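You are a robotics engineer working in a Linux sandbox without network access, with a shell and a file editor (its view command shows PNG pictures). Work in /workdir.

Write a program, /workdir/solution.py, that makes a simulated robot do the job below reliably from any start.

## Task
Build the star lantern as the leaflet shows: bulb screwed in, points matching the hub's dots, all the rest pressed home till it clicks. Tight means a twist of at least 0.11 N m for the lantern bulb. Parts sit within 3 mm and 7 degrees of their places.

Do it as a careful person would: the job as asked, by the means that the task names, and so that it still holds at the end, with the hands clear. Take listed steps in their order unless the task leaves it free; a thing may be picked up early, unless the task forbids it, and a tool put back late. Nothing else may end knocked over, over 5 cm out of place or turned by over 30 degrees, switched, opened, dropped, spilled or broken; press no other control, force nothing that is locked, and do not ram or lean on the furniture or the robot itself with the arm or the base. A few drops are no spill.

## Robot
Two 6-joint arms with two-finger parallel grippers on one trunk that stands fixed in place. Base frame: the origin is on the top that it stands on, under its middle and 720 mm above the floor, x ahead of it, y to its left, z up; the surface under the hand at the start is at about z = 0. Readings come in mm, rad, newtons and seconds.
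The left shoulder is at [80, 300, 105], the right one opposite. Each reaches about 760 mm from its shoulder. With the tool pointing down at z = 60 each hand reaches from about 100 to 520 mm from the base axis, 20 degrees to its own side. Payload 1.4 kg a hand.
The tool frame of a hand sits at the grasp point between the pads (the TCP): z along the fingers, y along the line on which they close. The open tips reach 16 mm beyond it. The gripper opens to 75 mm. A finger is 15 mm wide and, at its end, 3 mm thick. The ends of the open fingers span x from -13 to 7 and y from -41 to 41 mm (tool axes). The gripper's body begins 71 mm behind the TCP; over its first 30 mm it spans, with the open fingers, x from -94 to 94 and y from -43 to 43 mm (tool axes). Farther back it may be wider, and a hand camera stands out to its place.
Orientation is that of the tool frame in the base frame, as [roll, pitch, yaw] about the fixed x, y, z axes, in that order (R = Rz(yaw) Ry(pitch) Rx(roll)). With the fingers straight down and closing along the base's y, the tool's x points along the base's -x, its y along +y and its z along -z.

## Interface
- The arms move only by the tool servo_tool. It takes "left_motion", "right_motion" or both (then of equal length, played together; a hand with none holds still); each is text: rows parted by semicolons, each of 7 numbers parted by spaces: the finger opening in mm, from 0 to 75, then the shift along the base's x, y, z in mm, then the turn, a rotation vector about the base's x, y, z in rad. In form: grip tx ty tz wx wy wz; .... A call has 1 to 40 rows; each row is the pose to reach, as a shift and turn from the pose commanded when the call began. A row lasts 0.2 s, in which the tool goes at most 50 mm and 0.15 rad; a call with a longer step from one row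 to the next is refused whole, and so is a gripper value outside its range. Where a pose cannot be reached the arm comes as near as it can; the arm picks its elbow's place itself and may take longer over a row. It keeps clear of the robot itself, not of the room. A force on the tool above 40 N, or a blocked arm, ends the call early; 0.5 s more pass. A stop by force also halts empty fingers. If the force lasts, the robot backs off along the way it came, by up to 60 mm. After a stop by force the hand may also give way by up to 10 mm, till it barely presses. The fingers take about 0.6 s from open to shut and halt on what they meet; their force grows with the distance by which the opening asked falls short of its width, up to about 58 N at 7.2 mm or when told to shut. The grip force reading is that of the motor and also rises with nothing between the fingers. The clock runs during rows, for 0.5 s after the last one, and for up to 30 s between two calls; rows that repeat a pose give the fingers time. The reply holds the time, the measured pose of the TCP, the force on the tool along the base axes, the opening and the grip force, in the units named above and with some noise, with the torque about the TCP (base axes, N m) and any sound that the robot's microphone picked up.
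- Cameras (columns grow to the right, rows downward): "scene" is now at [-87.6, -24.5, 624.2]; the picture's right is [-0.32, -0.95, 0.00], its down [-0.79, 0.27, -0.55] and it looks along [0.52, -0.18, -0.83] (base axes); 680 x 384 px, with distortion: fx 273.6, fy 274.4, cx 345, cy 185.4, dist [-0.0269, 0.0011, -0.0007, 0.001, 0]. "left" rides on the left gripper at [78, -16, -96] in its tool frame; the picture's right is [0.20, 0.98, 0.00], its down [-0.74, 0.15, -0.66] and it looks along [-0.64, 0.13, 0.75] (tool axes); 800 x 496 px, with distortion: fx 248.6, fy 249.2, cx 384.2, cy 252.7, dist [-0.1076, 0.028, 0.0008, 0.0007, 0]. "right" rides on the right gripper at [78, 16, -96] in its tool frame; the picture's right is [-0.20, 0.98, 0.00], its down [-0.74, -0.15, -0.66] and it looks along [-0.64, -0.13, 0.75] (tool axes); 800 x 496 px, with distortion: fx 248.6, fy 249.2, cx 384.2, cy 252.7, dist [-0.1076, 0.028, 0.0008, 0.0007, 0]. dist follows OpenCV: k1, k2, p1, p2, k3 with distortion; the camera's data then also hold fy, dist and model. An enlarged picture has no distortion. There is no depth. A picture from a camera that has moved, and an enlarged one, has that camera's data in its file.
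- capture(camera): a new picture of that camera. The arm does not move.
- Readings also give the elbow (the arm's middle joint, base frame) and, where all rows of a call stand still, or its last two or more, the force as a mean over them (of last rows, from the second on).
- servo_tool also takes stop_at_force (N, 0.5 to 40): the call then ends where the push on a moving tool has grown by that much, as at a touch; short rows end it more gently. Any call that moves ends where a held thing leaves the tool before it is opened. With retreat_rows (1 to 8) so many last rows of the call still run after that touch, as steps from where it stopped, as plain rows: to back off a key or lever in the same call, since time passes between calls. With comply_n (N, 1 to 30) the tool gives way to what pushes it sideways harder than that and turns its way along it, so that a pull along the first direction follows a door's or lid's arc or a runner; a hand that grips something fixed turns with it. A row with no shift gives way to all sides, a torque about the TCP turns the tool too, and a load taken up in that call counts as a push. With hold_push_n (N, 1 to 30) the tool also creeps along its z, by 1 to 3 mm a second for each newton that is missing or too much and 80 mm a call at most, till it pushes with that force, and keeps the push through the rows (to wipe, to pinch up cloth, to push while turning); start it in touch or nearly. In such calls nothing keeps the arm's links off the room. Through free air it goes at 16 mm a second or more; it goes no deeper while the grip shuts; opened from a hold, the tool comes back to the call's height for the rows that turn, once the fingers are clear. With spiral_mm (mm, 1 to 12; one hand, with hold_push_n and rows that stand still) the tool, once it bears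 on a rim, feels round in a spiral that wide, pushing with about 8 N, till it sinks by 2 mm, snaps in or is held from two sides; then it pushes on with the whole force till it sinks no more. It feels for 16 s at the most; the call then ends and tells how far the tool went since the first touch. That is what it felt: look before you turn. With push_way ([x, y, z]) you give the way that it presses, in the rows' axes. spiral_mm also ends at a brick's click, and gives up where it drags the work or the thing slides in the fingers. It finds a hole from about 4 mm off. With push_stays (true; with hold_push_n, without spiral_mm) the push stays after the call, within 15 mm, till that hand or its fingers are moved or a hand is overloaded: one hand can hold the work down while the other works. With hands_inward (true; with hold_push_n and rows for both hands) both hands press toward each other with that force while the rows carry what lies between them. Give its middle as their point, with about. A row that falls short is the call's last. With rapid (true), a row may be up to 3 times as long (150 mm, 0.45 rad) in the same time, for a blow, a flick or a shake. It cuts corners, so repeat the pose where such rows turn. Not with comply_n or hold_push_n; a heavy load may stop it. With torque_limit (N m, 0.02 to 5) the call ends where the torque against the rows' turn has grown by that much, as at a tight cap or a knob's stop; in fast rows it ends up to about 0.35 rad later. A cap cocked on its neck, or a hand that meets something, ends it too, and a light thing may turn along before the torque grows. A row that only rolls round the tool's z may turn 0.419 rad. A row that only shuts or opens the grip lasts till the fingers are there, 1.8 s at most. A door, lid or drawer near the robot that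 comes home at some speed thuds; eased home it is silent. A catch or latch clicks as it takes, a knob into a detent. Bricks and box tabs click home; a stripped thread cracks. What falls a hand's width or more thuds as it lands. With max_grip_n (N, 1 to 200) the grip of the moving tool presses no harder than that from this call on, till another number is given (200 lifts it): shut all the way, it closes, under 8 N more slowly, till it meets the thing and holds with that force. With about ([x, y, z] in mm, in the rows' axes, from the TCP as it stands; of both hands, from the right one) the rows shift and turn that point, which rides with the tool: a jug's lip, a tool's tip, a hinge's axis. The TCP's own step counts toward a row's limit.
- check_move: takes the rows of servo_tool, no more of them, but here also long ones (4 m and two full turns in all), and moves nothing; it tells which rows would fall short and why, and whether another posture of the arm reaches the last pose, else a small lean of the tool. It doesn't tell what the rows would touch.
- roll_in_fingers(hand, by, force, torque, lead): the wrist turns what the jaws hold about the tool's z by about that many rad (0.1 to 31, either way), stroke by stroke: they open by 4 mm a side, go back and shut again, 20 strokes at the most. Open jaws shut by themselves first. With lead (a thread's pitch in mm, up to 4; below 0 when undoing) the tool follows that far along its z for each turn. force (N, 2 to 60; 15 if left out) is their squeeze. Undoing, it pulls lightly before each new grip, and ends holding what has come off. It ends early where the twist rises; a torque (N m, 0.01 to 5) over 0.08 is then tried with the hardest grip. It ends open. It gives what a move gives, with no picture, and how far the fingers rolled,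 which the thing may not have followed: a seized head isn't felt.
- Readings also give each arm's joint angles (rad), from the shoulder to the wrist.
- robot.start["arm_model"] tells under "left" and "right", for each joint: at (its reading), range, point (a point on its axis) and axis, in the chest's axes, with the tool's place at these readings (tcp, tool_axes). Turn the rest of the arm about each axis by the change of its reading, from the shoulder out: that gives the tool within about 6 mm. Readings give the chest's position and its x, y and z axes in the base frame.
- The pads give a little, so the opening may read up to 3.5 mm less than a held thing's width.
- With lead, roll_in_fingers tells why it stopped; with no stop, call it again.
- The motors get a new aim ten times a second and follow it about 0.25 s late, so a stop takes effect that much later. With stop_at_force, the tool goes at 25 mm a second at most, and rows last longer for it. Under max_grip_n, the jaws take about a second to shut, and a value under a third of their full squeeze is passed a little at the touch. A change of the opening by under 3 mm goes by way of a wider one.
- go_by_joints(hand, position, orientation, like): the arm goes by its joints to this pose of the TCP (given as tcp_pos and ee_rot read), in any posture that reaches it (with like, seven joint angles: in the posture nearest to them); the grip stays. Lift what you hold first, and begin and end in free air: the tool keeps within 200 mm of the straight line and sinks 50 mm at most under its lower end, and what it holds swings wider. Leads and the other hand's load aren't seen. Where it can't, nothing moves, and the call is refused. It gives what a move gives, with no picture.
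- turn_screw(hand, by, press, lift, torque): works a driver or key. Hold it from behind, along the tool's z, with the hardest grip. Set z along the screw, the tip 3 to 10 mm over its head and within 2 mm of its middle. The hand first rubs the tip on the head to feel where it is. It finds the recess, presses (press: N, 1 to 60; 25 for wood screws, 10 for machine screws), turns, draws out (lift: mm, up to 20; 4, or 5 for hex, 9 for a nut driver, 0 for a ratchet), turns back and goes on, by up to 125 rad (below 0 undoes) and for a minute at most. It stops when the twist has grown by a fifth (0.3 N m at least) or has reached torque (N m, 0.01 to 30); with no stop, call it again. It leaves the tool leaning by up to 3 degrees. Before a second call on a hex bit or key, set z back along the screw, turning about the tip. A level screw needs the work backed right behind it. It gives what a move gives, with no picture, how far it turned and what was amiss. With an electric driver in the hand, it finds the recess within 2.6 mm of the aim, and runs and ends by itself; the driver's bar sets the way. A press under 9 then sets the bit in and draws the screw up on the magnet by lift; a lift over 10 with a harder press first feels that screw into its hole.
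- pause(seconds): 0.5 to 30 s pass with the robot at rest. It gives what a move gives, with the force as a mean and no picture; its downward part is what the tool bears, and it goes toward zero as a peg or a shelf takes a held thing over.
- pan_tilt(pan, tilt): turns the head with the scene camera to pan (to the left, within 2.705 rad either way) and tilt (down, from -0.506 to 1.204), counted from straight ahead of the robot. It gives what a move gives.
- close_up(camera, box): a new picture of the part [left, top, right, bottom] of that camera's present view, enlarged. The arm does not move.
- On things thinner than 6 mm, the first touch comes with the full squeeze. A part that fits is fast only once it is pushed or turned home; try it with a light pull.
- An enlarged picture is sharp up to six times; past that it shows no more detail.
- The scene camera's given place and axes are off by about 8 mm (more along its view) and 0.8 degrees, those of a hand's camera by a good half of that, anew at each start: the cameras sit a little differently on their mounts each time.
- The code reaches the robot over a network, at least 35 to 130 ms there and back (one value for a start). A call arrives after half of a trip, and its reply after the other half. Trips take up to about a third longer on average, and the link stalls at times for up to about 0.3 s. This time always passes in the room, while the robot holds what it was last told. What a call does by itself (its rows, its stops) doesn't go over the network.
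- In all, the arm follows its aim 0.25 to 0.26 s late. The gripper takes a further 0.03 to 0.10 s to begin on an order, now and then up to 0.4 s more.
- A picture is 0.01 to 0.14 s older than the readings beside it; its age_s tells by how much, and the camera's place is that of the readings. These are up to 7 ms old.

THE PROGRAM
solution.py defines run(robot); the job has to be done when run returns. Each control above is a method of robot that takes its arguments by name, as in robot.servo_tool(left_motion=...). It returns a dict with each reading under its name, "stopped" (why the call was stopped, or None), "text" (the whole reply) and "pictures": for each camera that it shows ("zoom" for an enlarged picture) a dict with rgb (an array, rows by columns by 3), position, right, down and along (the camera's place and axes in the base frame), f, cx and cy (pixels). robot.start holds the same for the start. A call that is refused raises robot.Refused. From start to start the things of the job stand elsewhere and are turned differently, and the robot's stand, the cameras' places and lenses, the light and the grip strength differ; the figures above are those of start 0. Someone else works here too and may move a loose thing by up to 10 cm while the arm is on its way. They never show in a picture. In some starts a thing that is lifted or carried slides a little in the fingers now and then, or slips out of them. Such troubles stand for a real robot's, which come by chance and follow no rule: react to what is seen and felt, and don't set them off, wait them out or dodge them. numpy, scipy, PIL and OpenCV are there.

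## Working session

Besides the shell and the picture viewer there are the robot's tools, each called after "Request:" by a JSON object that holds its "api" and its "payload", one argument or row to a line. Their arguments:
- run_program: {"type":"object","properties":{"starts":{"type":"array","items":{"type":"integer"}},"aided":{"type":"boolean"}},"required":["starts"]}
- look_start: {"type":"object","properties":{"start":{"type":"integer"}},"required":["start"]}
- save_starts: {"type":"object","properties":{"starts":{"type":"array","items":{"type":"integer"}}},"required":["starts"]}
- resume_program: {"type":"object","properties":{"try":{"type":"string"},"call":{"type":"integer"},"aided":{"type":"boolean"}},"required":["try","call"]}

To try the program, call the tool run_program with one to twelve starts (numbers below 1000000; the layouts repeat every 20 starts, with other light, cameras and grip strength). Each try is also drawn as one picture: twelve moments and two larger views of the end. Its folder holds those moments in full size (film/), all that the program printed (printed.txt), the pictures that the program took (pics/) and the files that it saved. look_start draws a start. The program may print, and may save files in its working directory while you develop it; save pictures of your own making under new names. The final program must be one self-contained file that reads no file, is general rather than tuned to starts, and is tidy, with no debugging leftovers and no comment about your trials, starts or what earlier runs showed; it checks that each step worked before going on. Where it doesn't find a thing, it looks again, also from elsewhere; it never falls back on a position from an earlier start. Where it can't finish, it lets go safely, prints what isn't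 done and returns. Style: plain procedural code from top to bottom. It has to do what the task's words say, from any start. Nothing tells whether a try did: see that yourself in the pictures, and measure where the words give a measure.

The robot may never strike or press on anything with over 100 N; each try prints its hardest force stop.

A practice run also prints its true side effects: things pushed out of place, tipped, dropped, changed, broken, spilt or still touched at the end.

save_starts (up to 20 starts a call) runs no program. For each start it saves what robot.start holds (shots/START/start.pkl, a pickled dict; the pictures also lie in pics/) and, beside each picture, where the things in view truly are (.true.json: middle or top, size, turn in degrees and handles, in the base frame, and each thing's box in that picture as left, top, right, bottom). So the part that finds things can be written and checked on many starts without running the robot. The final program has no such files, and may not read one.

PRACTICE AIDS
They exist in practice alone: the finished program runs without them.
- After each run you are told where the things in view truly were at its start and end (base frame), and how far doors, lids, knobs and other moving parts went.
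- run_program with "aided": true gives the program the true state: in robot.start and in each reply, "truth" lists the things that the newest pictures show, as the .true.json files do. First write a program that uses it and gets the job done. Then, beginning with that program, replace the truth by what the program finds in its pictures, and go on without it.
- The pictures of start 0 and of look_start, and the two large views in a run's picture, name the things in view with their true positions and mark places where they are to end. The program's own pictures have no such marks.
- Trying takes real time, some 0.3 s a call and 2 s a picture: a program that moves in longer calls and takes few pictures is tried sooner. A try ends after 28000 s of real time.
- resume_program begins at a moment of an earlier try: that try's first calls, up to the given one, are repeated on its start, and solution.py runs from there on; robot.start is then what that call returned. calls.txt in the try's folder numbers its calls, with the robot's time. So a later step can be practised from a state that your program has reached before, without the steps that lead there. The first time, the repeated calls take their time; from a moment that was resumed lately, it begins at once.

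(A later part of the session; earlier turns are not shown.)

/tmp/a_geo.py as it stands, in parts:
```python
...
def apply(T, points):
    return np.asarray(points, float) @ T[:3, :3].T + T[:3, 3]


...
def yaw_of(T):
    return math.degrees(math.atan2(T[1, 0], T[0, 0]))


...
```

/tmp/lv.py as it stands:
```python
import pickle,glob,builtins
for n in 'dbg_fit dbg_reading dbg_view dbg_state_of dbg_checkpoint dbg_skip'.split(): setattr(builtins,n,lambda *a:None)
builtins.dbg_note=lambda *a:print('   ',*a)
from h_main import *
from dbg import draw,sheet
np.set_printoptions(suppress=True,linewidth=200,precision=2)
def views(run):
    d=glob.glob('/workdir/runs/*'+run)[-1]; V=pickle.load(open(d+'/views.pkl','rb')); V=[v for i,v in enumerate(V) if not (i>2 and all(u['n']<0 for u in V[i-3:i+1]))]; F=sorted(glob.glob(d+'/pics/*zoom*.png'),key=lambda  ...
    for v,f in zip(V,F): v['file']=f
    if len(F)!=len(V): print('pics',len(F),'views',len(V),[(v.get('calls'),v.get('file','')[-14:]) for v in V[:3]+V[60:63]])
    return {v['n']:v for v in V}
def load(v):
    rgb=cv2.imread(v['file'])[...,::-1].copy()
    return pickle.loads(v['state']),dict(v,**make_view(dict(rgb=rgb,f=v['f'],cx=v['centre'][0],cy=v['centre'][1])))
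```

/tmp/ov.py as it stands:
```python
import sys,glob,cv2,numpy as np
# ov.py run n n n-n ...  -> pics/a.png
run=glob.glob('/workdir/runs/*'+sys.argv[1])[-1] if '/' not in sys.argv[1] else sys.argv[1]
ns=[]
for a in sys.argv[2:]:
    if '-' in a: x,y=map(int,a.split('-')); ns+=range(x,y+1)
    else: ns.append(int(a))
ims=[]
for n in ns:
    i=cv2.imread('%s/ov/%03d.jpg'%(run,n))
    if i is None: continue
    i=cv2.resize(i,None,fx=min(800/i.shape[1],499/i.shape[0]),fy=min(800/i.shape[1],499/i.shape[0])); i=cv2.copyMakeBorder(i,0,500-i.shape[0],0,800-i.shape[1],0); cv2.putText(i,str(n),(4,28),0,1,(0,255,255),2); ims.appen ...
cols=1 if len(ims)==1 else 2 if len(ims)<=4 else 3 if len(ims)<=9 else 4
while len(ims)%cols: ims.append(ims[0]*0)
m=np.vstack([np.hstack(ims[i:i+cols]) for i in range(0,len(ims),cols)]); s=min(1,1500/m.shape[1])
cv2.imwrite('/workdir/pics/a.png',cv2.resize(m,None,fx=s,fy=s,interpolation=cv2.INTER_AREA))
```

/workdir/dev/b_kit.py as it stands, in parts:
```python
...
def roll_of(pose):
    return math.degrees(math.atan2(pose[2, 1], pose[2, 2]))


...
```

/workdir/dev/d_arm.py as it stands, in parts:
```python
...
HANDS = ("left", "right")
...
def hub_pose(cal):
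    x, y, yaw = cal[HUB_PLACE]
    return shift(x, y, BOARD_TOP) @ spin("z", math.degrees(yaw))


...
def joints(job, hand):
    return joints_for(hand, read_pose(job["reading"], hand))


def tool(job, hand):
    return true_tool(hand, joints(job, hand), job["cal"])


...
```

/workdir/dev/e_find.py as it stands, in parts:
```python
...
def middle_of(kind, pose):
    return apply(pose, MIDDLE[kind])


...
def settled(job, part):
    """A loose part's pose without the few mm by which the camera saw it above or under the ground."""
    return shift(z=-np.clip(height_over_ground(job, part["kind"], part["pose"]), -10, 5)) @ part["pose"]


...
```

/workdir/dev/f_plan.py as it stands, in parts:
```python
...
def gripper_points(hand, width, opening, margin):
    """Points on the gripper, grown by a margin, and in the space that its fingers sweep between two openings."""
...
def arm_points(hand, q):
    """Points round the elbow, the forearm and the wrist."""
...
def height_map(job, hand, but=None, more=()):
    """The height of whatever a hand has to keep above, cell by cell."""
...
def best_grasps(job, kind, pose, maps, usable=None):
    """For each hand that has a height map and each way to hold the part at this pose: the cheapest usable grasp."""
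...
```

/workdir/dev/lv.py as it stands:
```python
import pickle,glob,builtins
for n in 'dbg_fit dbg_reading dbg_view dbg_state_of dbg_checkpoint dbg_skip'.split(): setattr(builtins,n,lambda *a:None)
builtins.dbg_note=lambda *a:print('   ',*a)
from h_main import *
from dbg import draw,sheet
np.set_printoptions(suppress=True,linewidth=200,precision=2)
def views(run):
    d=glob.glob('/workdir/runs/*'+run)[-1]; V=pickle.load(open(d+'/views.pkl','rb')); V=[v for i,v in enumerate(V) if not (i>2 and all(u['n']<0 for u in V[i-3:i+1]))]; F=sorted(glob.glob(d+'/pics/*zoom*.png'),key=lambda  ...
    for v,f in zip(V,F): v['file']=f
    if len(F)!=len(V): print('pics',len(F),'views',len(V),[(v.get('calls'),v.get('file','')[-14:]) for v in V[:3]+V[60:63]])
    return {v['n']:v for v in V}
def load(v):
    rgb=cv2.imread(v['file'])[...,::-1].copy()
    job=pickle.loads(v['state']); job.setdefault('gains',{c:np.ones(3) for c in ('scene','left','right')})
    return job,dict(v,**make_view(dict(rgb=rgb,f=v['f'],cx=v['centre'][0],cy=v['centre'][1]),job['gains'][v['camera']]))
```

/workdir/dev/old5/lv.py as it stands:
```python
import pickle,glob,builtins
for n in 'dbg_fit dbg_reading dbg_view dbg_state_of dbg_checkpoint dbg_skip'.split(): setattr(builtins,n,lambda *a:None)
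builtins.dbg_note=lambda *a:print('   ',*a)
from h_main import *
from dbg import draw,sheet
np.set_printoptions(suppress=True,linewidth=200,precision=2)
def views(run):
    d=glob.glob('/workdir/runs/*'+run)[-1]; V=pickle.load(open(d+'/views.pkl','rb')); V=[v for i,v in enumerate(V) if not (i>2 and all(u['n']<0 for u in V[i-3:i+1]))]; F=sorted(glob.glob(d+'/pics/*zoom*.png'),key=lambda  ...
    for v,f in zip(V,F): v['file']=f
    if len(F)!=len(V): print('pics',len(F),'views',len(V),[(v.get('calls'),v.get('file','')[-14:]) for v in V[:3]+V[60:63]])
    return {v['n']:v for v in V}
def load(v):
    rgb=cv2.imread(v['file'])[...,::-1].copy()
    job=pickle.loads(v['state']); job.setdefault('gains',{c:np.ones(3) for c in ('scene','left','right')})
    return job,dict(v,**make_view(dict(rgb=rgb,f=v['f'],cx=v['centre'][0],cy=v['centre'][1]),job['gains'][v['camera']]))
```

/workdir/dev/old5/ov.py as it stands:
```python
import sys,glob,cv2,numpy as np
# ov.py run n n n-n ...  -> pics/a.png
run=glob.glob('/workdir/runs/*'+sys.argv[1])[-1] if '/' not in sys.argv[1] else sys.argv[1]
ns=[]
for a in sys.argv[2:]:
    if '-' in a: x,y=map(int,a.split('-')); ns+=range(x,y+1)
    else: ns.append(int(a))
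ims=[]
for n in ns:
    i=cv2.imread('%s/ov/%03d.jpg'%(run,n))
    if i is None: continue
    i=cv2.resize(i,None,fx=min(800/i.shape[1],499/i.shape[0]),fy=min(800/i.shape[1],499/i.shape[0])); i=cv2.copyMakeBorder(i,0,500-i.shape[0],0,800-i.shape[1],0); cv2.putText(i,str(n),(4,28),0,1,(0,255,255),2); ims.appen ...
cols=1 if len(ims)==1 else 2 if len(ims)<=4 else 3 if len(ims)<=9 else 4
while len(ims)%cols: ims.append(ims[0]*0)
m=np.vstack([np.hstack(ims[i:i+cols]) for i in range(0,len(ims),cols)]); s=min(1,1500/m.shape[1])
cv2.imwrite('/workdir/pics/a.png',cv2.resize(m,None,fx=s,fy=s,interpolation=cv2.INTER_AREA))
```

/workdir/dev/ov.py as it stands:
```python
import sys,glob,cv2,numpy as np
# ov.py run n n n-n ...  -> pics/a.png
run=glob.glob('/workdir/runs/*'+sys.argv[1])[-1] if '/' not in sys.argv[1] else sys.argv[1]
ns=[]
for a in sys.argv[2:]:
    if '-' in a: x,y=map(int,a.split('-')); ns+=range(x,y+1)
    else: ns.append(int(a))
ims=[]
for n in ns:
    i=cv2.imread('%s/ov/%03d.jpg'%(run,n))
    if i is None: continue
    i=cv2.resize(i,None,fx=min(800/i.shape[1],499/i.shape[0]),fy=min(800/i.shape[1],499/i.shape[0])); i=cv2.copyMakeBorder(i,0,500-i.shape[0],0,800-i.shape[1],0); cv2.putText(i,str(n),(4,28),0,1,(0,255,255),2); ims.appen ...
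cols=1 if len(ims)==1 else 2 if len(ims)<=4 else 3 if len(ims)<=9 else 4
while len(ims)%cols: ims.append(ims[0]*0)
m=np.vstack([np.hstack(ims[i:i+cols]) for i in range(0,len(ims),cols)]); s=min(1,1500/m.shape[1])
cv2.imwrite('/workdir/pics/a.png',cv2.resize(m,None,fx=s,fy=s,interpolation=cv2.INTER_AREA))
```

View /workdir/pics/a.png

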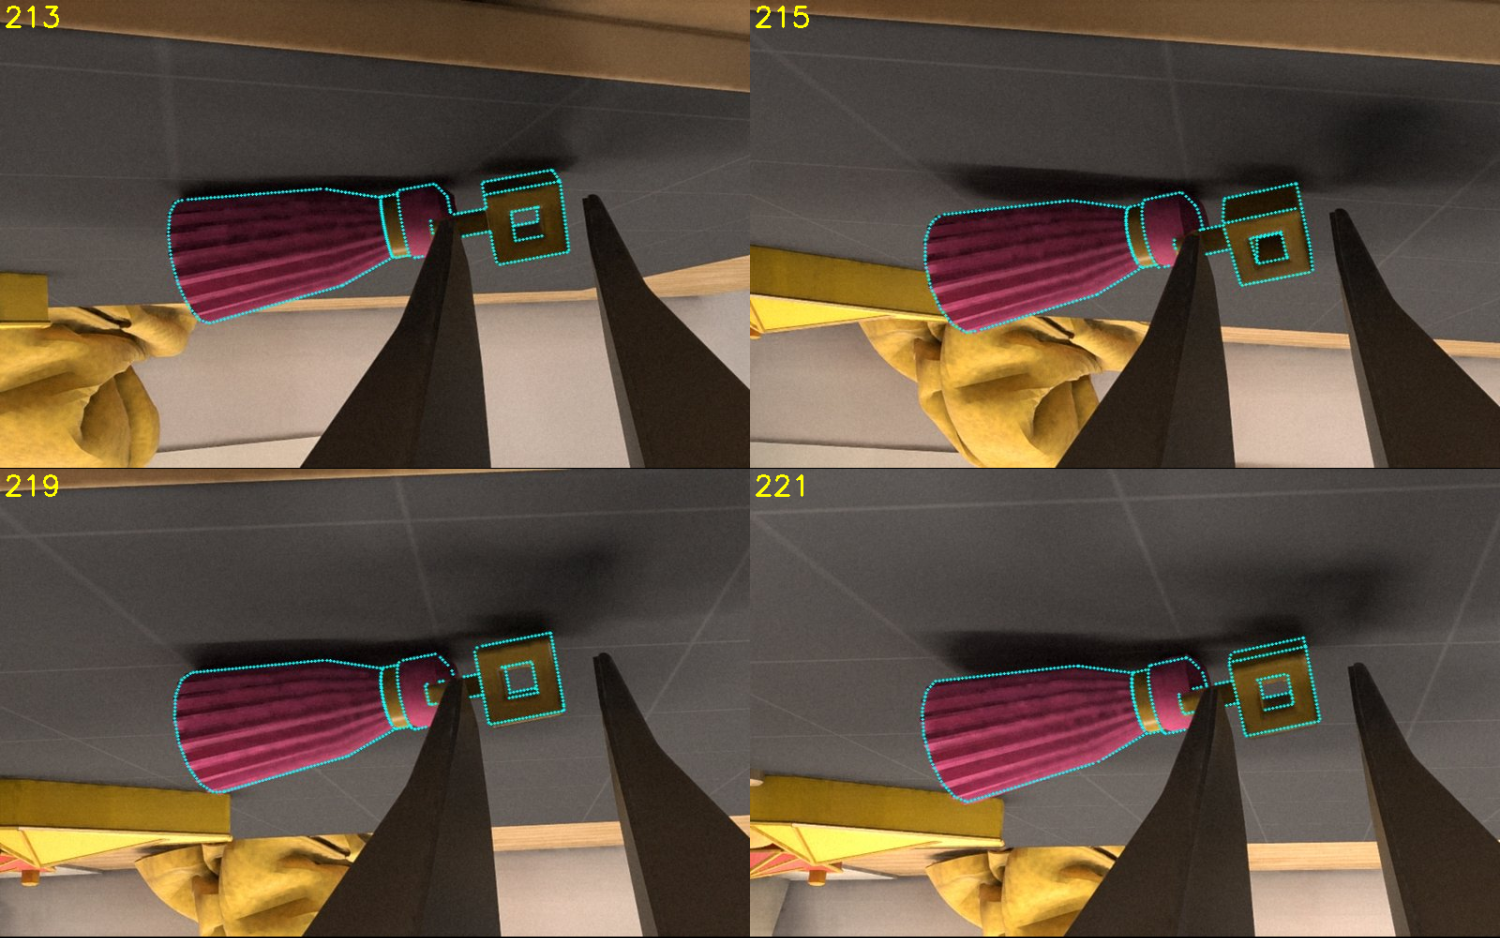

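```bash
cd /workdir/dev; ./r <<'EOF'
from lv import *
V=views('031_start304')
job,view=load(V[159])
part=[p for p in job['parts'] if p['kind']=='tassel' and p['state']=='loose'][0]
print(part['pose'].round(2),roll_of(part['pose']),yaw_of(part['pose']))
maps={h:height_map(job,h,part) for h in HANDS}
t=best_grasps(job,'tassel',settled(job,part),maps)
for k,g in sorted(t.items(),key=lambda e:e[1]['cost']): print(k,g['lean'],round(g['cost'],1),g['goal'][:3,3].round(),g['goal'][:3,2].round(2))
for p in job['parts']:
    if p['state']=='loose': print(p['kind'],middle_of(p['kind'],p['pose']).round())
EOF
cat t_plan.py
```

```text
[[ -0.81  -0.58  -0.01 239.87]
 [  0.58  -0.81  -0.01  12.93]
 [ -0.    -0.01   1.    26.12]
 [  0.     0.     0.     1.  ]] -0.721317383488789 144.46674908338196
('left', (13.7, 0, 180, 0)) 0 0.0 [241.  12.  46.] [ 0.01  0.01 -1.  ]
('left', (22.4, 0, 180, 0)) 0 0.0 [202.  40.  34.] [ 0.01  0.01 -1.  ]
('right', (13.7, 0, 180, 0)) 0 0.0 [241.  12.  46.] [ 0.01  0.01 -1.  ]
('right', (22.4, 0, 0, 0)) 0 0.0 [200.  41.  34.] [ 0.01  0.01 -1.  ]
('right', (22.4, 0, 180, 0)) 0 0.0 [202.  40.  34.] [ 0.01  0.01 -1.  ]
('right', (13.7, 0, 0, 0)) 0 0.0 [239.  13.  46.] [ 0.01  0.01 -1.  ]
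('right', (13.7, 0, 0, -12)) 0 0.6 [241.  12.  46.] [-0.16  0.13 -0.98]
('left', (13.7, 0, 180, -12)) 0 0.6 [238.  14.  46.] [ 0.18 -0.11 -0.98]
('right', (13.7, 0, 180, -12)) 0 0.6 [238.  14.  46.] [ 0.18 -0.11 -0.98]
('right', (13.7, 0, 0, 12)) 0 0.6 [237.  15.  46.] [ 0.18 -0.11 -0.98]
('left', (22.4, 15, 180, 0)) 0 0.7 [203.  43.  34.] [-0.14 -0.2  -0.97]
('right', (22.4, -15, 0, 0)) 0 0.8 [198.  39.  33.] [ 0.16  0.22 -0.96]
('right', (22.4, -15, 180, 0)) 0 0.8 [200.  38.  33.] [ 0.16  0.22 -0.96]
('left', (22.4, -15, 180, 0)) 0 1.0 [200.  38.  33.] [ 0.16  0.22 -0.96]
('right', (13.7, 0, 0, -24)) 0 1.4 [243.  10.  47.] [-0.32  0.25 -0.91]
('left', (13.7, 0, 180, -24)) 0 1.4 [236.  15.  47.] [ 0.34 -0.23 -0.91]
('right', (22.4, 0, 0, -25)) 0 1.5 [204.  38.  33.] [-0.34  0.25 -0.91]
('left', (22.4, 0, 180, -25)) 0 1.5 [197.  43.  33.] [ 0.35 -0.24 -0.91]
('right', (13.7, 0, 0, 24)) 0 1.5 [234.  16.  46.] [ 0.34 -0.23 -0.91]
('right', (13.7, 0, 180, -24)) 0 1.7 [236.  15.  47.] [ 0.34 -0.23 -0.91]
('left', (13.7, 0, 180, -36)) 0 2.6 [234.  17.  46.] [ 0.48 -0.33 -0.81]
('right', (22.4, 0, 180, 25)) 0 3.0 [206.  37.  32.] [-0.34  0.25 -0.91]
('left', (22.4, 15, 180, -25)) 0 3.4 [199.  46.  33.] [ 0.21 -0.43 -0.88]
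('right', (22.4, -15, 0, -25)) 0 3.4 [203.  36.  33.] [-0.2   0.45 -0.87]
('left', (22.4, -15, 180, -25)) 0 3.4 [195.  41.  33.] [ 0.49 -0.05 -0.87]
('right', (22.4, 0, 180, -25)) 0 3.7 [197.  43.  33.] [ 0.35 -0.24 -0.91]
('right', (13.7, 0, 0, 36)) 0 4.0 [233.  18.  45.] [ 0.48 -0.33 -0.81]
('left', (13.7, 90, 0, 0)) 0 4.0 [241.  11.  46.] [ 0.01  0.01 -1.  ]
('right', (13.7, 90, 180, 0)) 0 4.0 [242.  12.  46.] [ 0.01  0.01 -1.  ]
('right', (22.4, 15, 180, 0)) 0 4.2 [203.  43.  34.] [-0.14 -0.2  -0.97]
('left', (13.7, 90, 0, -9)) 0 4.4 [242.  13.  46.] [-0.08 -0.12 -0.99]
('left', (13.7, 90, 180, 9)) 0 4.4 [243.  14.  46.] [-0.08 -0.12 -0.99]
('right', (13.7, 90, 180, -9)) 0 4.4 [240.  10.  46.] [ 0.1   0.14 -0.99]
('left', (22.4, 0, 180, -50)) 0 4.5 [194.  46.  30.] [ 0.63 -0.44 -0.64]
('right', (22.4, 15, 180, 25)) 0 4.6 [207.  39.  32.] [-0.47  0.06 -0.88]
('left', (13.7, 90, 0, 9)) 0 4.8 [239.   9.  46.] [ 0.1   0.14 -0.99]
('right', (13.7, 0, 180, -36)) 0 4.8 [234.  17.  46.] [ 0.48 -0.33 -0.81]
('right', (13.7, 90, 180, -18)) 0 5.0 [239.   8.  46.] [ 0.19  0.26 -0.95]
('left', (13.7, 90, 180, 0)) 0 5.2 [242.  12.  46.] [ 0.01  0.01 -1.  ]
('right', (22.4, 15, 0, -25)) 0 5.4 [206.  41.  33.] [-0.47  0.06 -0.88]
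('right', (13.7, 90, 180, -27)) 0 5.8 [238.   6.  46.] [ 0.27  0.38 -0.89]
('right', (22.4, -15, 180, 25)) 0 5.9 [204.  35.  32.] [-0.2   0.45 -0.87]
('left', (22.4, 30, 180, 0)) 0 5.9 [205.  45.  32.] [-0.28 -0.4  -0.87]
('right', (22.4, 15, 0, 0)) 0 6.1 [202.  44.  34.] [-0.14 -0.2  -0.97]
('right', (22.4, -30, 180, 0)) 0 6.1 [198.  35.  33.] [ 0.3   0.42 -0.86]
('right', (22.4, -30, 0, 0)) 0 6.1 [196.  36.  33.] [ 0.3   0.42 -0.86]
('left', (13.7, 90, 180, 18)) 0 6.4 [245.  16.  46.] [-0.17 -0.24 -0.95]
('left', (13.7, 90, 0, -18)) 0 6.4 [244.  15.  46.] [-0.17 -0.24 -0.95]
('left', (13.7, 90, 0, 18)) 0 6.7 [238.   7.  46.] [ 0.19  0.26 -0.95]
('left', (13.7, 90, 180, -9)) 0 6.7 [240.  10.  46.] [ 0.1   0.14 -0.99]
('left', (13.7, 90, 180, 27)) 0 7.1 [246.  18.  45.] [-0.26 -0.36 -0.9 ]
('left', (13.7, 90, 0, -27)) 0 7.1 [245.  17.  46.] [-0.26 -0.36 -0.9 ]
('right', (13.7, 90, 180, 9)) 0 7.4 [243.  14.  46.] [-0.08 -0.12 -0.99]
('right', (22.4, -15, 180, -25)) 0 7.5 [195.  41.  33.] [ 0.49 -0.05 -0.87]
('right', (13.7, 90, 180, -36)) 0 8.2 [236.   4.  45.] [ 0.35  0.49 -0.8 ]
('left', (22.4, 15, 180, 25)) 0 8.4 [207.  39.  32.] [-0.47  0.06 -0.88]
('left', (22.4, 30, 180, -25)) 0 8.8 [201.  48.  34.] [ 0.09 -0.61 -0.79]
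('right', (13.7, 90, 180, -45)) 0 9.3 [235.   2.  43.] [ 0.42  0.58 -0.7 ]
('right', (22.4, -30, 0, -25)) 0 9.5 [201.  33.  34.] [-0.07  0.62 -0.78]
('left', (22.4, -30, 180, -25)) 0 9.6 [194.  39.  34.] [ 0.61  0.13 -0.78]
('left', (22.4, -30, 180, 0)) 0 9.6 [198.  35.  33.] [ 0.3   0.42 -0.86]
('left', (22.4, 15, 180, -50)) 0 10.0 [195.  48.  30.] [ 0.53 -0.57 -0.62]
('left', (13.7, 90, 0, -36)) 0 10.6 [247.  19.  45.] [-0.34 -0.47 -0.82]
('left', (13.7, 90, 180, 36)) 0 10.6 [247.  20.  44.] [-0.34 -0.47 -0.82]
('left', (13.7, 90, 0, 27)) 0 10.7 [237.   5.  45.] [ 0.27  0.38 -0.89]
('left', (22.4, 45, 180, 0)) 0 11.9 [207.  47.  33.] [-0.41 -0.57 -0.72]
('right', (22.4, -45, 180, 0)) 0 12.8 [196.  33.  33.] [ 0.42  0.58 -0.7 ]
('right', (13.7, 90, 180, -54)) 0 13.2 [234.   1.  42.] [ 0.47  0.66 -0.58]
('left', (22.4, 30, 180, -50)) 0 17.4 [196.  50.  32.] [ 0.44 -0.7  -0.56]
('left', (22.4, 45, 180, -25)) 0 18.5 [202.  50.  34.] [-0.02 -0.76 -0.65]
('left', (22.4, -45, 180, -25)) 0 19.9 [192.  37.  34.] [ 0.72  0.28 -0.63]
('left', (22.4, 60, 180, 0)) 0 22.4 [208.  49.  33.] [-0.5  -0.7  -0.51]
('right', (22.4, -60, 180, 0)) 0 24.6 [195.  31.  32.] [ 0.51  0.71 -0.49]
tassel [216.  30.  22.]
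loop [ 224. -382.   30.]
tassel [ 142. -281.   11.]
import time,builtins,sys,pickle
from f_plan import *
from truth import things
NAME={'red star point':'red point','yellow star point':'yellow point','green star point':'green point','lantern bulb':'bulb','short battery':'battery','locking ring':'ring','lantern dome':'dome','tassel':'tassel','hanging loop':'loop'}
def world(s,sign=1):
    L=things(s%20); b=np.array([t for t in L if t['name']=='hanging loop'][0]['centre'])+[109,330,0]
    cal=np.zeros(41); cal[HUB_PLACE]=b[0]-2,b[1],0
    if s>=20:
        rng=np.random.default_rng(s); sign=rng.choice([-1,1])
        for h in HANDS: cal[OFFSET[h]]=np.radians(rng.normal(size=6)*[1,1.3,1.3,2,2,2])
    job=dict(cal=cal,parts=[],hub_found=True,failures=[],left={},right={})
    for t in L:
        if t['name'] in NAME:
            k=NAME[t['name']]; tilt=t['tilt']; A=spin('z',t['yaw']+90)
            if k=='tassel': A=A@spin('y',-5)@spin('x',sign*tilt*(tilt>8))
            elif tilt>60: A=A@spin('y',90)
            c=t['centre']; T=shift(c[0],c[1],0)@resting(k,A); T=shift(z=-height_over_ground(job,k,T))@T
            job['parts'].append(dict(kind=k,pose=T,state='loose',truth=t))
    for h in HANDS: job[h]['parking']=choose_parking(job,h)
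    return job
def say(pl): return '%s%.0f%s'%(pl['pick']['hand'][0],pl['cost'],'' if pl['mounts'] else '*')
if __name__=='__main__':
  for s in map(int,sys.argv[1:]):
    job=world(s); t=time.time(); out=[]
    for kind,seat in STEPS:
        for p in job['parts']:
            if p['state']=='loose' and in_the_way(job,p,kind,seat):
                pl=plan(job,p,dict(STEPS)[p['kind']],True); out.append('ASIDE:%s:%s'%(p['kind'][:3],pl and say(pl)))
                if pl: p['pose']=pl['put']['part']@pl['put']['hold']@inv(pl['pick']['hold'])
        c=[p for p in job['parts'] if p['kind']==kind and p['state']=='loose']
        if not c: out.append(kind[:3]+':?'); continue
        P=[(plan(job,p,seat),p) for p in c]; pl,p=min(P,key=lambda x:x[0]['cost'] if x[0] else 1e9)
        out.append('%s:%s'%(kind[:3],say(pl)+(str(pl['pick']['key'][1:]).replace(' ','') if kind=='tassel' else '') if pl else 'NONE'+str((p['truth']['centre'],p['truth']['yaw'],p['truth']['tilt']))))
        p.update(state='mounted',pose=seat)
    print(s,job['cal'][38:40],' '.join(out),'%.0fs'%(time.time()-t),flush=True)
```

```bash
cd /workdir/dev; ./r <<'EOF'
from lv import *
V=views('031_start304')
job,view=load(V[160])
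part=[p for p in job['parts'] if p['kind']=='tassel' and p['state']=='loose'][0]
print(part['pose'].round(2),roll_of(part['pose']),yaw_of(part['pose']))
maps={h:height_map(job,h,part) for h in HANDS}
t=best_grasps(job,'tassel',settled(job,part),maps)
for k,g in sorted(t.items(),key=lambda e:e[1]['cost'])[:12]: print(k,g['lean'],round(g['cost'],1),g['goal'][:3,3].round(),g['goal'][:3,2].round(2))
EOF
python3 ov.py 031_start304 161-164
```

```text
[[  -0.1     0.98   -0.14  144.7 ]
 [  -0.99   -0.09    0.07 -251.77]
 [   0.06    0.15    0.99   12.77]
 [   0.      0.      0.      1.  ]] 8.419321496584345 -95.82146772424305
('right', (13.7, 90, 0, 36)) 0 7.0 [ 153. -249.   32.] [-0.47 -0.   -0.88]
('right', (13.7, 90, 0, 27)) 0 8.1 [ 150. -249.   33.] [-0.32 -0.02 -0.95]
('right', (13.7, 90, 0, 18)) 0 12.6 [ 148. -249.   33.] [-0.17 -0.04 -0.98]
('right', (13.7, 0, 180, 24)) -16 15.5 [ 146. -244.   32.] [-0.17 -0.44 -0.88]
('right', (13.7, 0, 180, 12)) -16 19.5 [ 146. -247.   32.] [-0.16 -0.25 -0.96]
('right', (13.7, 90, 0, 9)) 0 20.8 [ 145. -249.   33.] [-0.02 -0.06 -1.  ]
('right', (22.4, -45, 180, 0)) 0 26.4 [ 148. -299.   24.] [-0.6   0.01 -0.8 ]
('right', (22.4, -45, 180, -25)) 0 35.1 [ 147. -304.   25.] [-0.5   0.43 -0.75]
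```

View /workdir/pics/a.png

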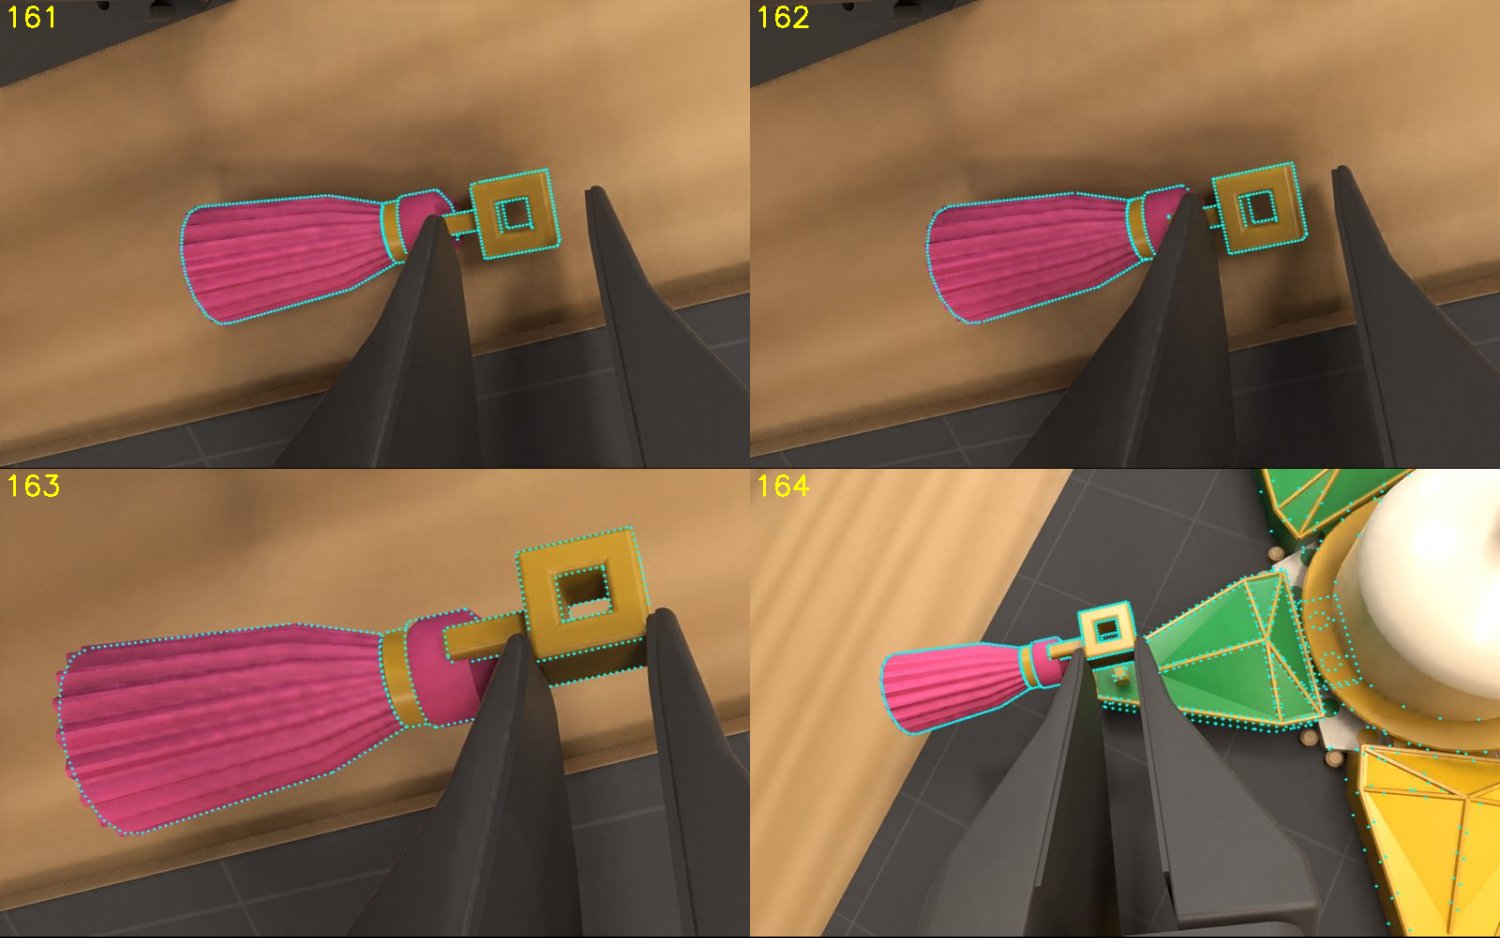

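```bash
cd /workdir/dev; ls ../runs/031_start311/pics | sed -n 75,100p | tr '\n' ' '; python3 ov.py 031_start311 38 40 42 43; ./r <<'EOF'
from lv import *
V=views('031_start311')
for n in range(36,47):
    job=pickle.loads(V[n]['state']); v=V[n]
    print(n,v['camera'],v['calls'],joints(job,'right').round(2),tool(job,'right')[:3,3].round(),job['reading']['right_ft_force'],job['reading']['right_moment'],hub_pose(job['cal'])[:3,3].round(),yaw_of(hub_pose(job['cal'])))
EOF
```

```text
063_zoom.json 063_zoom.png 065_zoom.json 065_zoom.png 067_zoom.json 067_zoom.png 070_zoom.json 070_zoom.png 072_zoom.json 072_zoom.png 074_zoom.json 074_zoom.png 077_zoom.json 077_zoom.png 079_zoom.json 079_zoom.png 081_zoom.json 081_zoom.png 086_zoom.json 086_zoom.png 089_zoom.json 089_zoom.png 091_zoom.json 091_zoom.png 093_zoom.json 093_zoom.png 36 scene 56 [-1.2  -0.25  1.75  1.35  1.56 -0.  ] [ 135. -497.  194.] [0.3, -0.1, -1.2] [-0.05, -0.06, 0.03] [ 375. -102.    9.] -0.4297122689939001
37 scene 58 [-1.2  -0.25  1.75  1.35  1.56 -0.  ] [ 135. -497.  194.] [0.6, 0.3, -2.9] [-0.02, -0.05, 0.06] [ 375. -102.    9.] -0.4297122689939001
38 scene 60 [-1.2  -0.26  1.75  1.35  1.56 -0.  ] [ 135. -497.  195.] [-0.1, 0.9, -2.6] [-0.03, -0.03, 0.02] [ 375. -102.    9.] -0.4297122689939001
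39 scene 62 [-1.2  -0.25  1.75  1.35  1.56 -0.  ] [ 135. -497.  195.] [1.0, 0.2, -2.6] [-0.03, -0.02, 0.05] [ 375. -102.    9.] -0.4297122689939001
40 scene 64 [-1.2  -0.25  1.75  1.35  1.56 -0.  ] [ 135. -497.  195.] [0.2, -0.5, -1.8] [-0.04, -0.07, 0.07] [ 375. -102.    9.] -0.4297122689939001
41 scene 66 [-1.2  -0.25  1.75  1.35  1.56 -0.  ] [ 135. -497.  195.] [0.1, 0.2, -1.9] [-0.03, -0.04, 0.06] [ 375. -102.    9.] -0.4297122689939001
42 scene 68 [-1.2  -0.26  1.75  1.35  1.56 -0.  ] [ 135. -497.  195.] [0.0, 0.7, -1.0] [-0.04, -0.03, 0.06] [ 375. -102.    9.] -0.4297122689939001
43 right 70 [-1.48  0.32  1.5   1.3   1.56 -0.03] [  87. -608.  113.] [0.8, 10.1, -3.4] [0.06, 0.1, -0.09] [ 375. -102.    9.] -0.4297122689939001
44 right 74 [-0.18  0.58  1.12  1.4   1.54 -0.02] [ 424. -365.  113.] [-8.6, 1.1, -3.4] [-0.03, -0.04, 0.01] [ 375. -102.    9.] -0.4297122689939001
45 right 76 [ 0.26  0.58  1.12  1.41  1.54 -0.03] [ 417. -204.  113.] [5.1, 1.4, 1.8] [0.08, 0.11, -0.05] [ 375. -102.    9.] -0.4297122689939001
46 right 78 [ 0.7   0.59  1.11  1.42  1.53 -0.03] [342. -61. 114.] [-3.3, -2.4, -2.5] [0.05, -0.06, -0.05] [ 375. -102.    9.] -0.4297122689939001
```

View /workdir/pics/a.png

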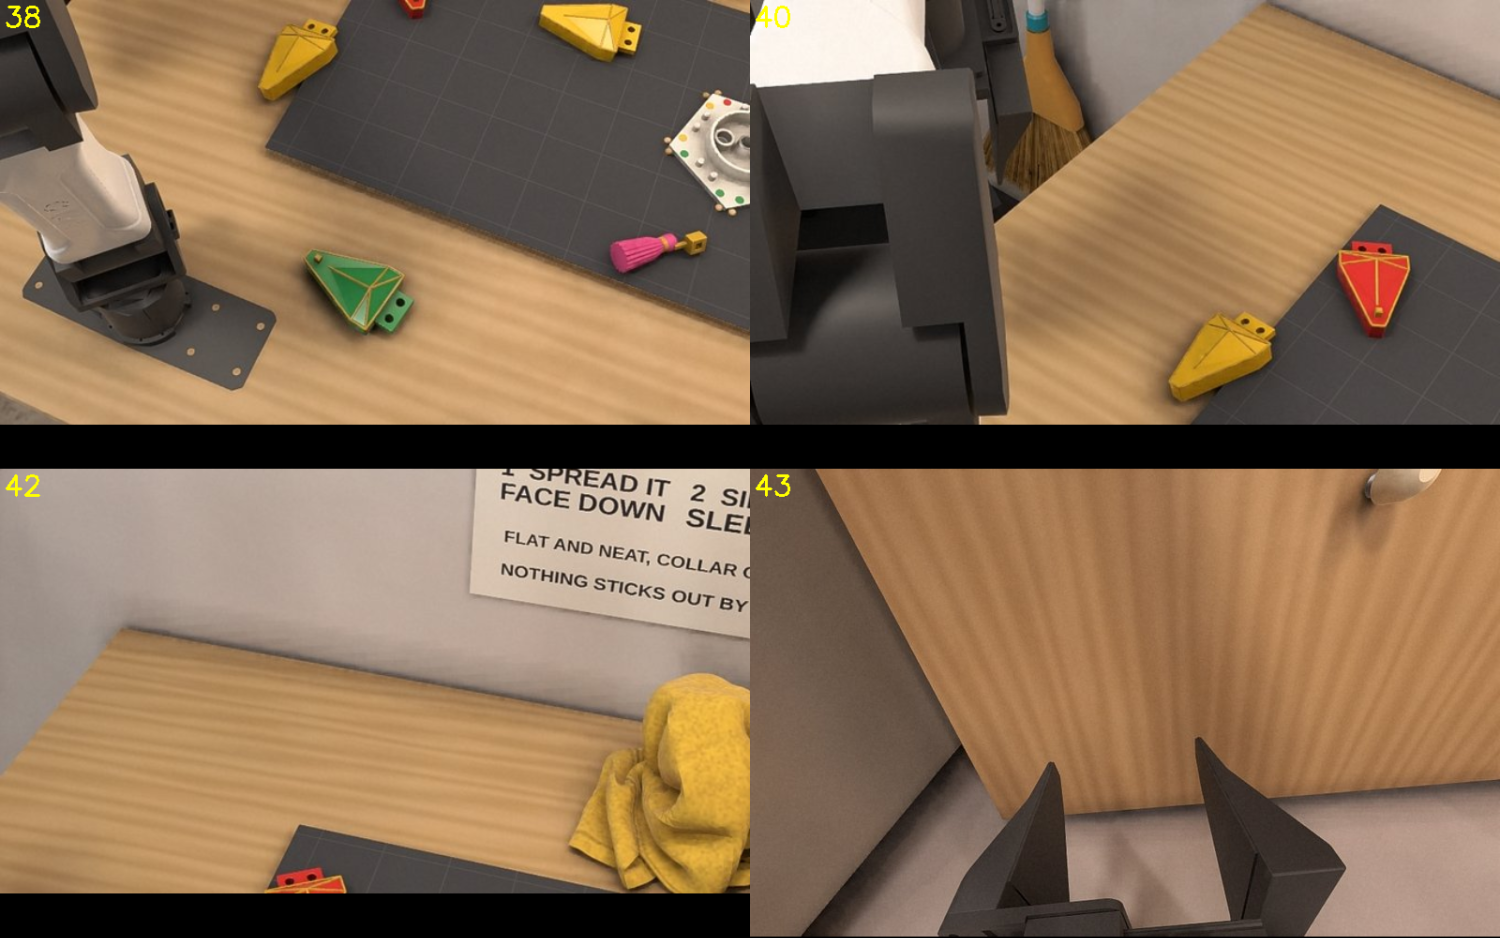

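```bash
cd /workdir/dev; ./r <<'EOF'
from lv import *
V=views('031_start311')
job,v=load(V[43])
print(v['size'],v['f'],v['centre'])
s=v['size'][0]/750
def ground(u,z=0):
    d=v['pose'][:3,:3]@np.r_[(np.array(u)*s-v['centre'])/v['f'],1]; p=v['pose'][:3,3]
    return (p+d*(z-p[2])/d[2]).round()
for u in ((255,351),(450,336),(749,311),(70,0)): print(ground(u))
q=joints(job,'right'); a=arm_points('right',q); print(a[:,1].min(), a[np.argmin(a[:,1])], job['reading']['right_elbow'])
print(apply(tool(job,'right'),gripper_points('right',75,75,0))[:,1].min())
print(job['right']['parking'])
EOF
sed -n 69,73p ../runs/031_start311/calls.txt; grep -h "leant" ../runs/0*/log.txt | cut -c1-200; grep -l "leant" ../runs/0*/log.txt
```

```text
[800 499] 292.9 [391.2 332.6]
[ -68. -749.    0.]
[ 158. -748.    0.]
[ 456. -744.    0.]
[ -62. -471.   -0.]
-714.364961072673 [  98.78 -714.36  279.35] [70.0, -402.9, 355.0]
-710.8229982214115
[-1.2  -0.25  1.75  1.35  1.57  0.  ]
69 71.0 s servo_tool
70 71.0 s close_up
71 72.1 s servo_tool
72 73.1 s servo_tool
73 75.9 s servo_tool
[671 752s p318] TEXT stopped in row 14 (right hand): the arm was blocked; the commanded pose is now the measured one the right forearm leant on something, up to 22 N | stops so far: 1 | stopped in row
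[672 759s p318] TEXT stopped in row 5 (right hand): the arm was blocked; the commanded pose is now the measured one the right forearm leant on something, up to 16 N | stops so far: 2 | stopped in row 
[673 764s p318] TEXT stopped in row 4 (right hand): the arm was blocked; the commanded pose is now the measured one the right forearm leant on something, up to 19 N | stops so far: 3 | stopped in row 
[674 770s p318] TEXT None the right forearm leant on something, up to 20 N | stops so far: 3 [0.6, 0.1, -0.2] [-2.8, 4.5, -4.6]
[675 775s p318] TEXT None the right forearm leant on something, up to 10 N | stops so far: 3 [1.0, 0.0, 0.5] [0.6, -1.0, -0.6]
[685 806s p320] TEXT stopped in row 15 (right hand): the arm was blocked; the commanded pose is now the measured one the right forearm leant on something, up to 35 N | hardest press of base, trunk or 
[686 813s p320] TEXT None the right forearm leant on something, up to 24 N | hardest press of base, trunk or arm so far: 33 N | stops so far: 4 [1.1, 0.7, 0.0] [-6.2, 8.9, -0.9]
[687 818s p320] TEXT None right hand out of reach, approached as far as the arm can: row 14 (row 14: joint 4, 6 at its end (1 is at the shoulder); short by 3.0 mm and 0.052 rad) | the right forearm le
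[691 836s p321] TEXT stopped in row 3 (right hand): the arm was blocked; the commanded pose is now the measured one the right forearm leant on something, up to 14 N | hardest press of base, trunk or a
[71 71s p43] TEXT stopped in row 2 (right hand): the arm was blocked; the commanded pose is now the measured one the right forearm leant on something, up to 11 N | stopped in row 2 (right hand): the a
../runs/016_start11/log.txt
../runs/031_start311/log.txt
```

View /workdir/runs/031_start311/film.png

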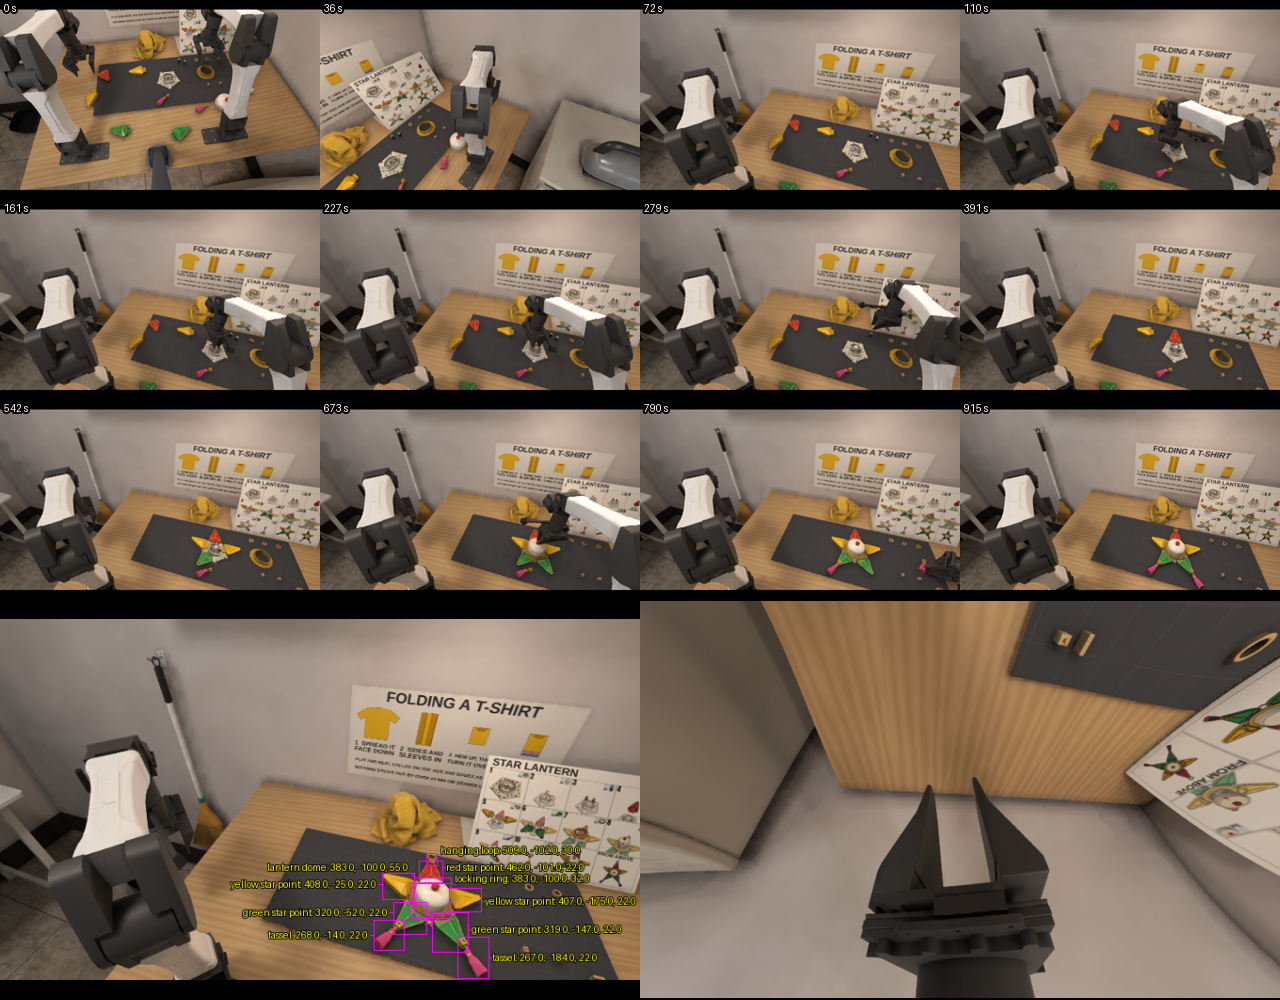

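```bash
cd /workdir/dev; grep -nE "p31[5-9]\]|p320\]" ../runs/016_start11/log.txt | grep -v guess | cut -c1-170 | head -20; ./r <<'EOF'
import pickle,numpy as np,cv2
from lv import *
V={v['n']:v for v in pickle.load(open('/workdir/runs/016_start11/views.pkl','rb'))}
for n in (317,318,319,320,321):
    job=pickle.loads(V[n]['state']); print(n,V[n]['calls'],joints(job,'right').round(2),tool(job,'right')[:3,3].round())
im=[cv2.imread('/workdir/runs/031_start311/film/'+f) for f in sorted(__import__('os').listdir('/workdir/runs/031_start311/film'))[:2]]
print([i.shape for i in im])
cv2.imwrite('/workdir/pics/a.png',cv2.resize(im[1],None,fx=2,fy=2))
EOF
cat ../runs/031_start311/calls.txt | sed -n 1,3p
```

```text
730:[658 737s p315] held dome 0.76 [ 0. -0.  0.] [0. 0. 0.]
731:[658 737s p315] star 0.64 [ 0.1 -0.9 -0.3] [-0.2 -0.1  0.2]
732:[660 739s p315] moved, off by [ 1.  -0.9  0.2] [ 0.1 -0.1 -0.3]
733:[662 741s p316] held dome 0.71 [ 0. -0.  0.] [-0. -0.  0.]
734:[662 741s p316] star 0.64 [-0.  -0.   0.6] [-0.   0.1 -0. ]
735:[662 741s p316]   >> dome touch [-3.3 -0.3 -1.3] [-3.9  0.6 -0. ] [-0.26 -0.97  0.  ] 4
736:[664 745s p317] held dome 0.70 [0. 0. 0.] [ 0. -0. -0.]
737:[664 745s p317] star 0.67 [ 0.5 -1.2  0.4] [ 0.3 -0.5 -0.2]
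738:[664 745s p317]   >> dome felt in [ 1.4 -0.3 -8.2] [-1.2  0.6 -0. ]
739:[665 745s p317] TEXT None heard: snap [0.1, 0.6, 0.0] [6.0, 3.7, 4.2]
740:[665 747s p317]   >> dome press 3 clicks 1 [  0.8   0.4 -17.5] [-0.6  0.3 -0. ]
741:[670 752s p318] star 0.54 [0.4 0.1 0.2] [-0.3  0.1 -0.1]
742:[670 752s p318] RESULT dome 0.81 0.25 [-0.3 -0.   1.2] [0.7 0.1 0. ]
743:[670 752s p318] STEP dome True 29s
744:[670 752s p318] CHECKPOINT tassel real 1445
745:[670 752s p318] PLAN tassel right (13.7, 180, -36) 0 15.0 True [287. -34.  25.] [0. 0. 1.]
746:[671 752s p318] TEXT stopped in row 14 (right hand): the arm was blocked; the commanded pose is now the measured one the right forearm leant on something, up to 22 N 
747:[671 759s p318] no way right [-1.18724213  0.69081915  1.40977568  1.21608611  0.46959384 -0.49529196] False
748:[671 759s p318] PLAN tassel right (13.7, 90, -45) 0 19.3 False [ 125. -155.   11.] [0.1 0.  1. ]
749:[672 759s p318] TEXT stopped in row 5 (right hand): the arm was blocked; the commanded pose is now the measured one the right forearm leant on something, up to 16 N |
317 664 [0.43 0.34 1.54 1.22 1.54 1.73] [ 376. -108.   95.]
318 670 [0.43 0.32 1.42 1.33 1.53 1.72] [ 376. -109.  132.]
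319 679 [-0.54  0.43  1.61  0.9   2.02 -0.27] [ 329. -562.   64.]
320 682 [-0.53  0.43  1.71  0.76  2.02 -0.28] [ 335. -562.   41.]
321 690 [-0.97  0.76  1.07  1.48  1.31  0.95] [ 335. -572.   71.]
[(400, 640, 3), (400, 640, 3)]
1 1.1 s pan_tilt
2 1.2 s close_up
3 2.5 s pan_tilt
```

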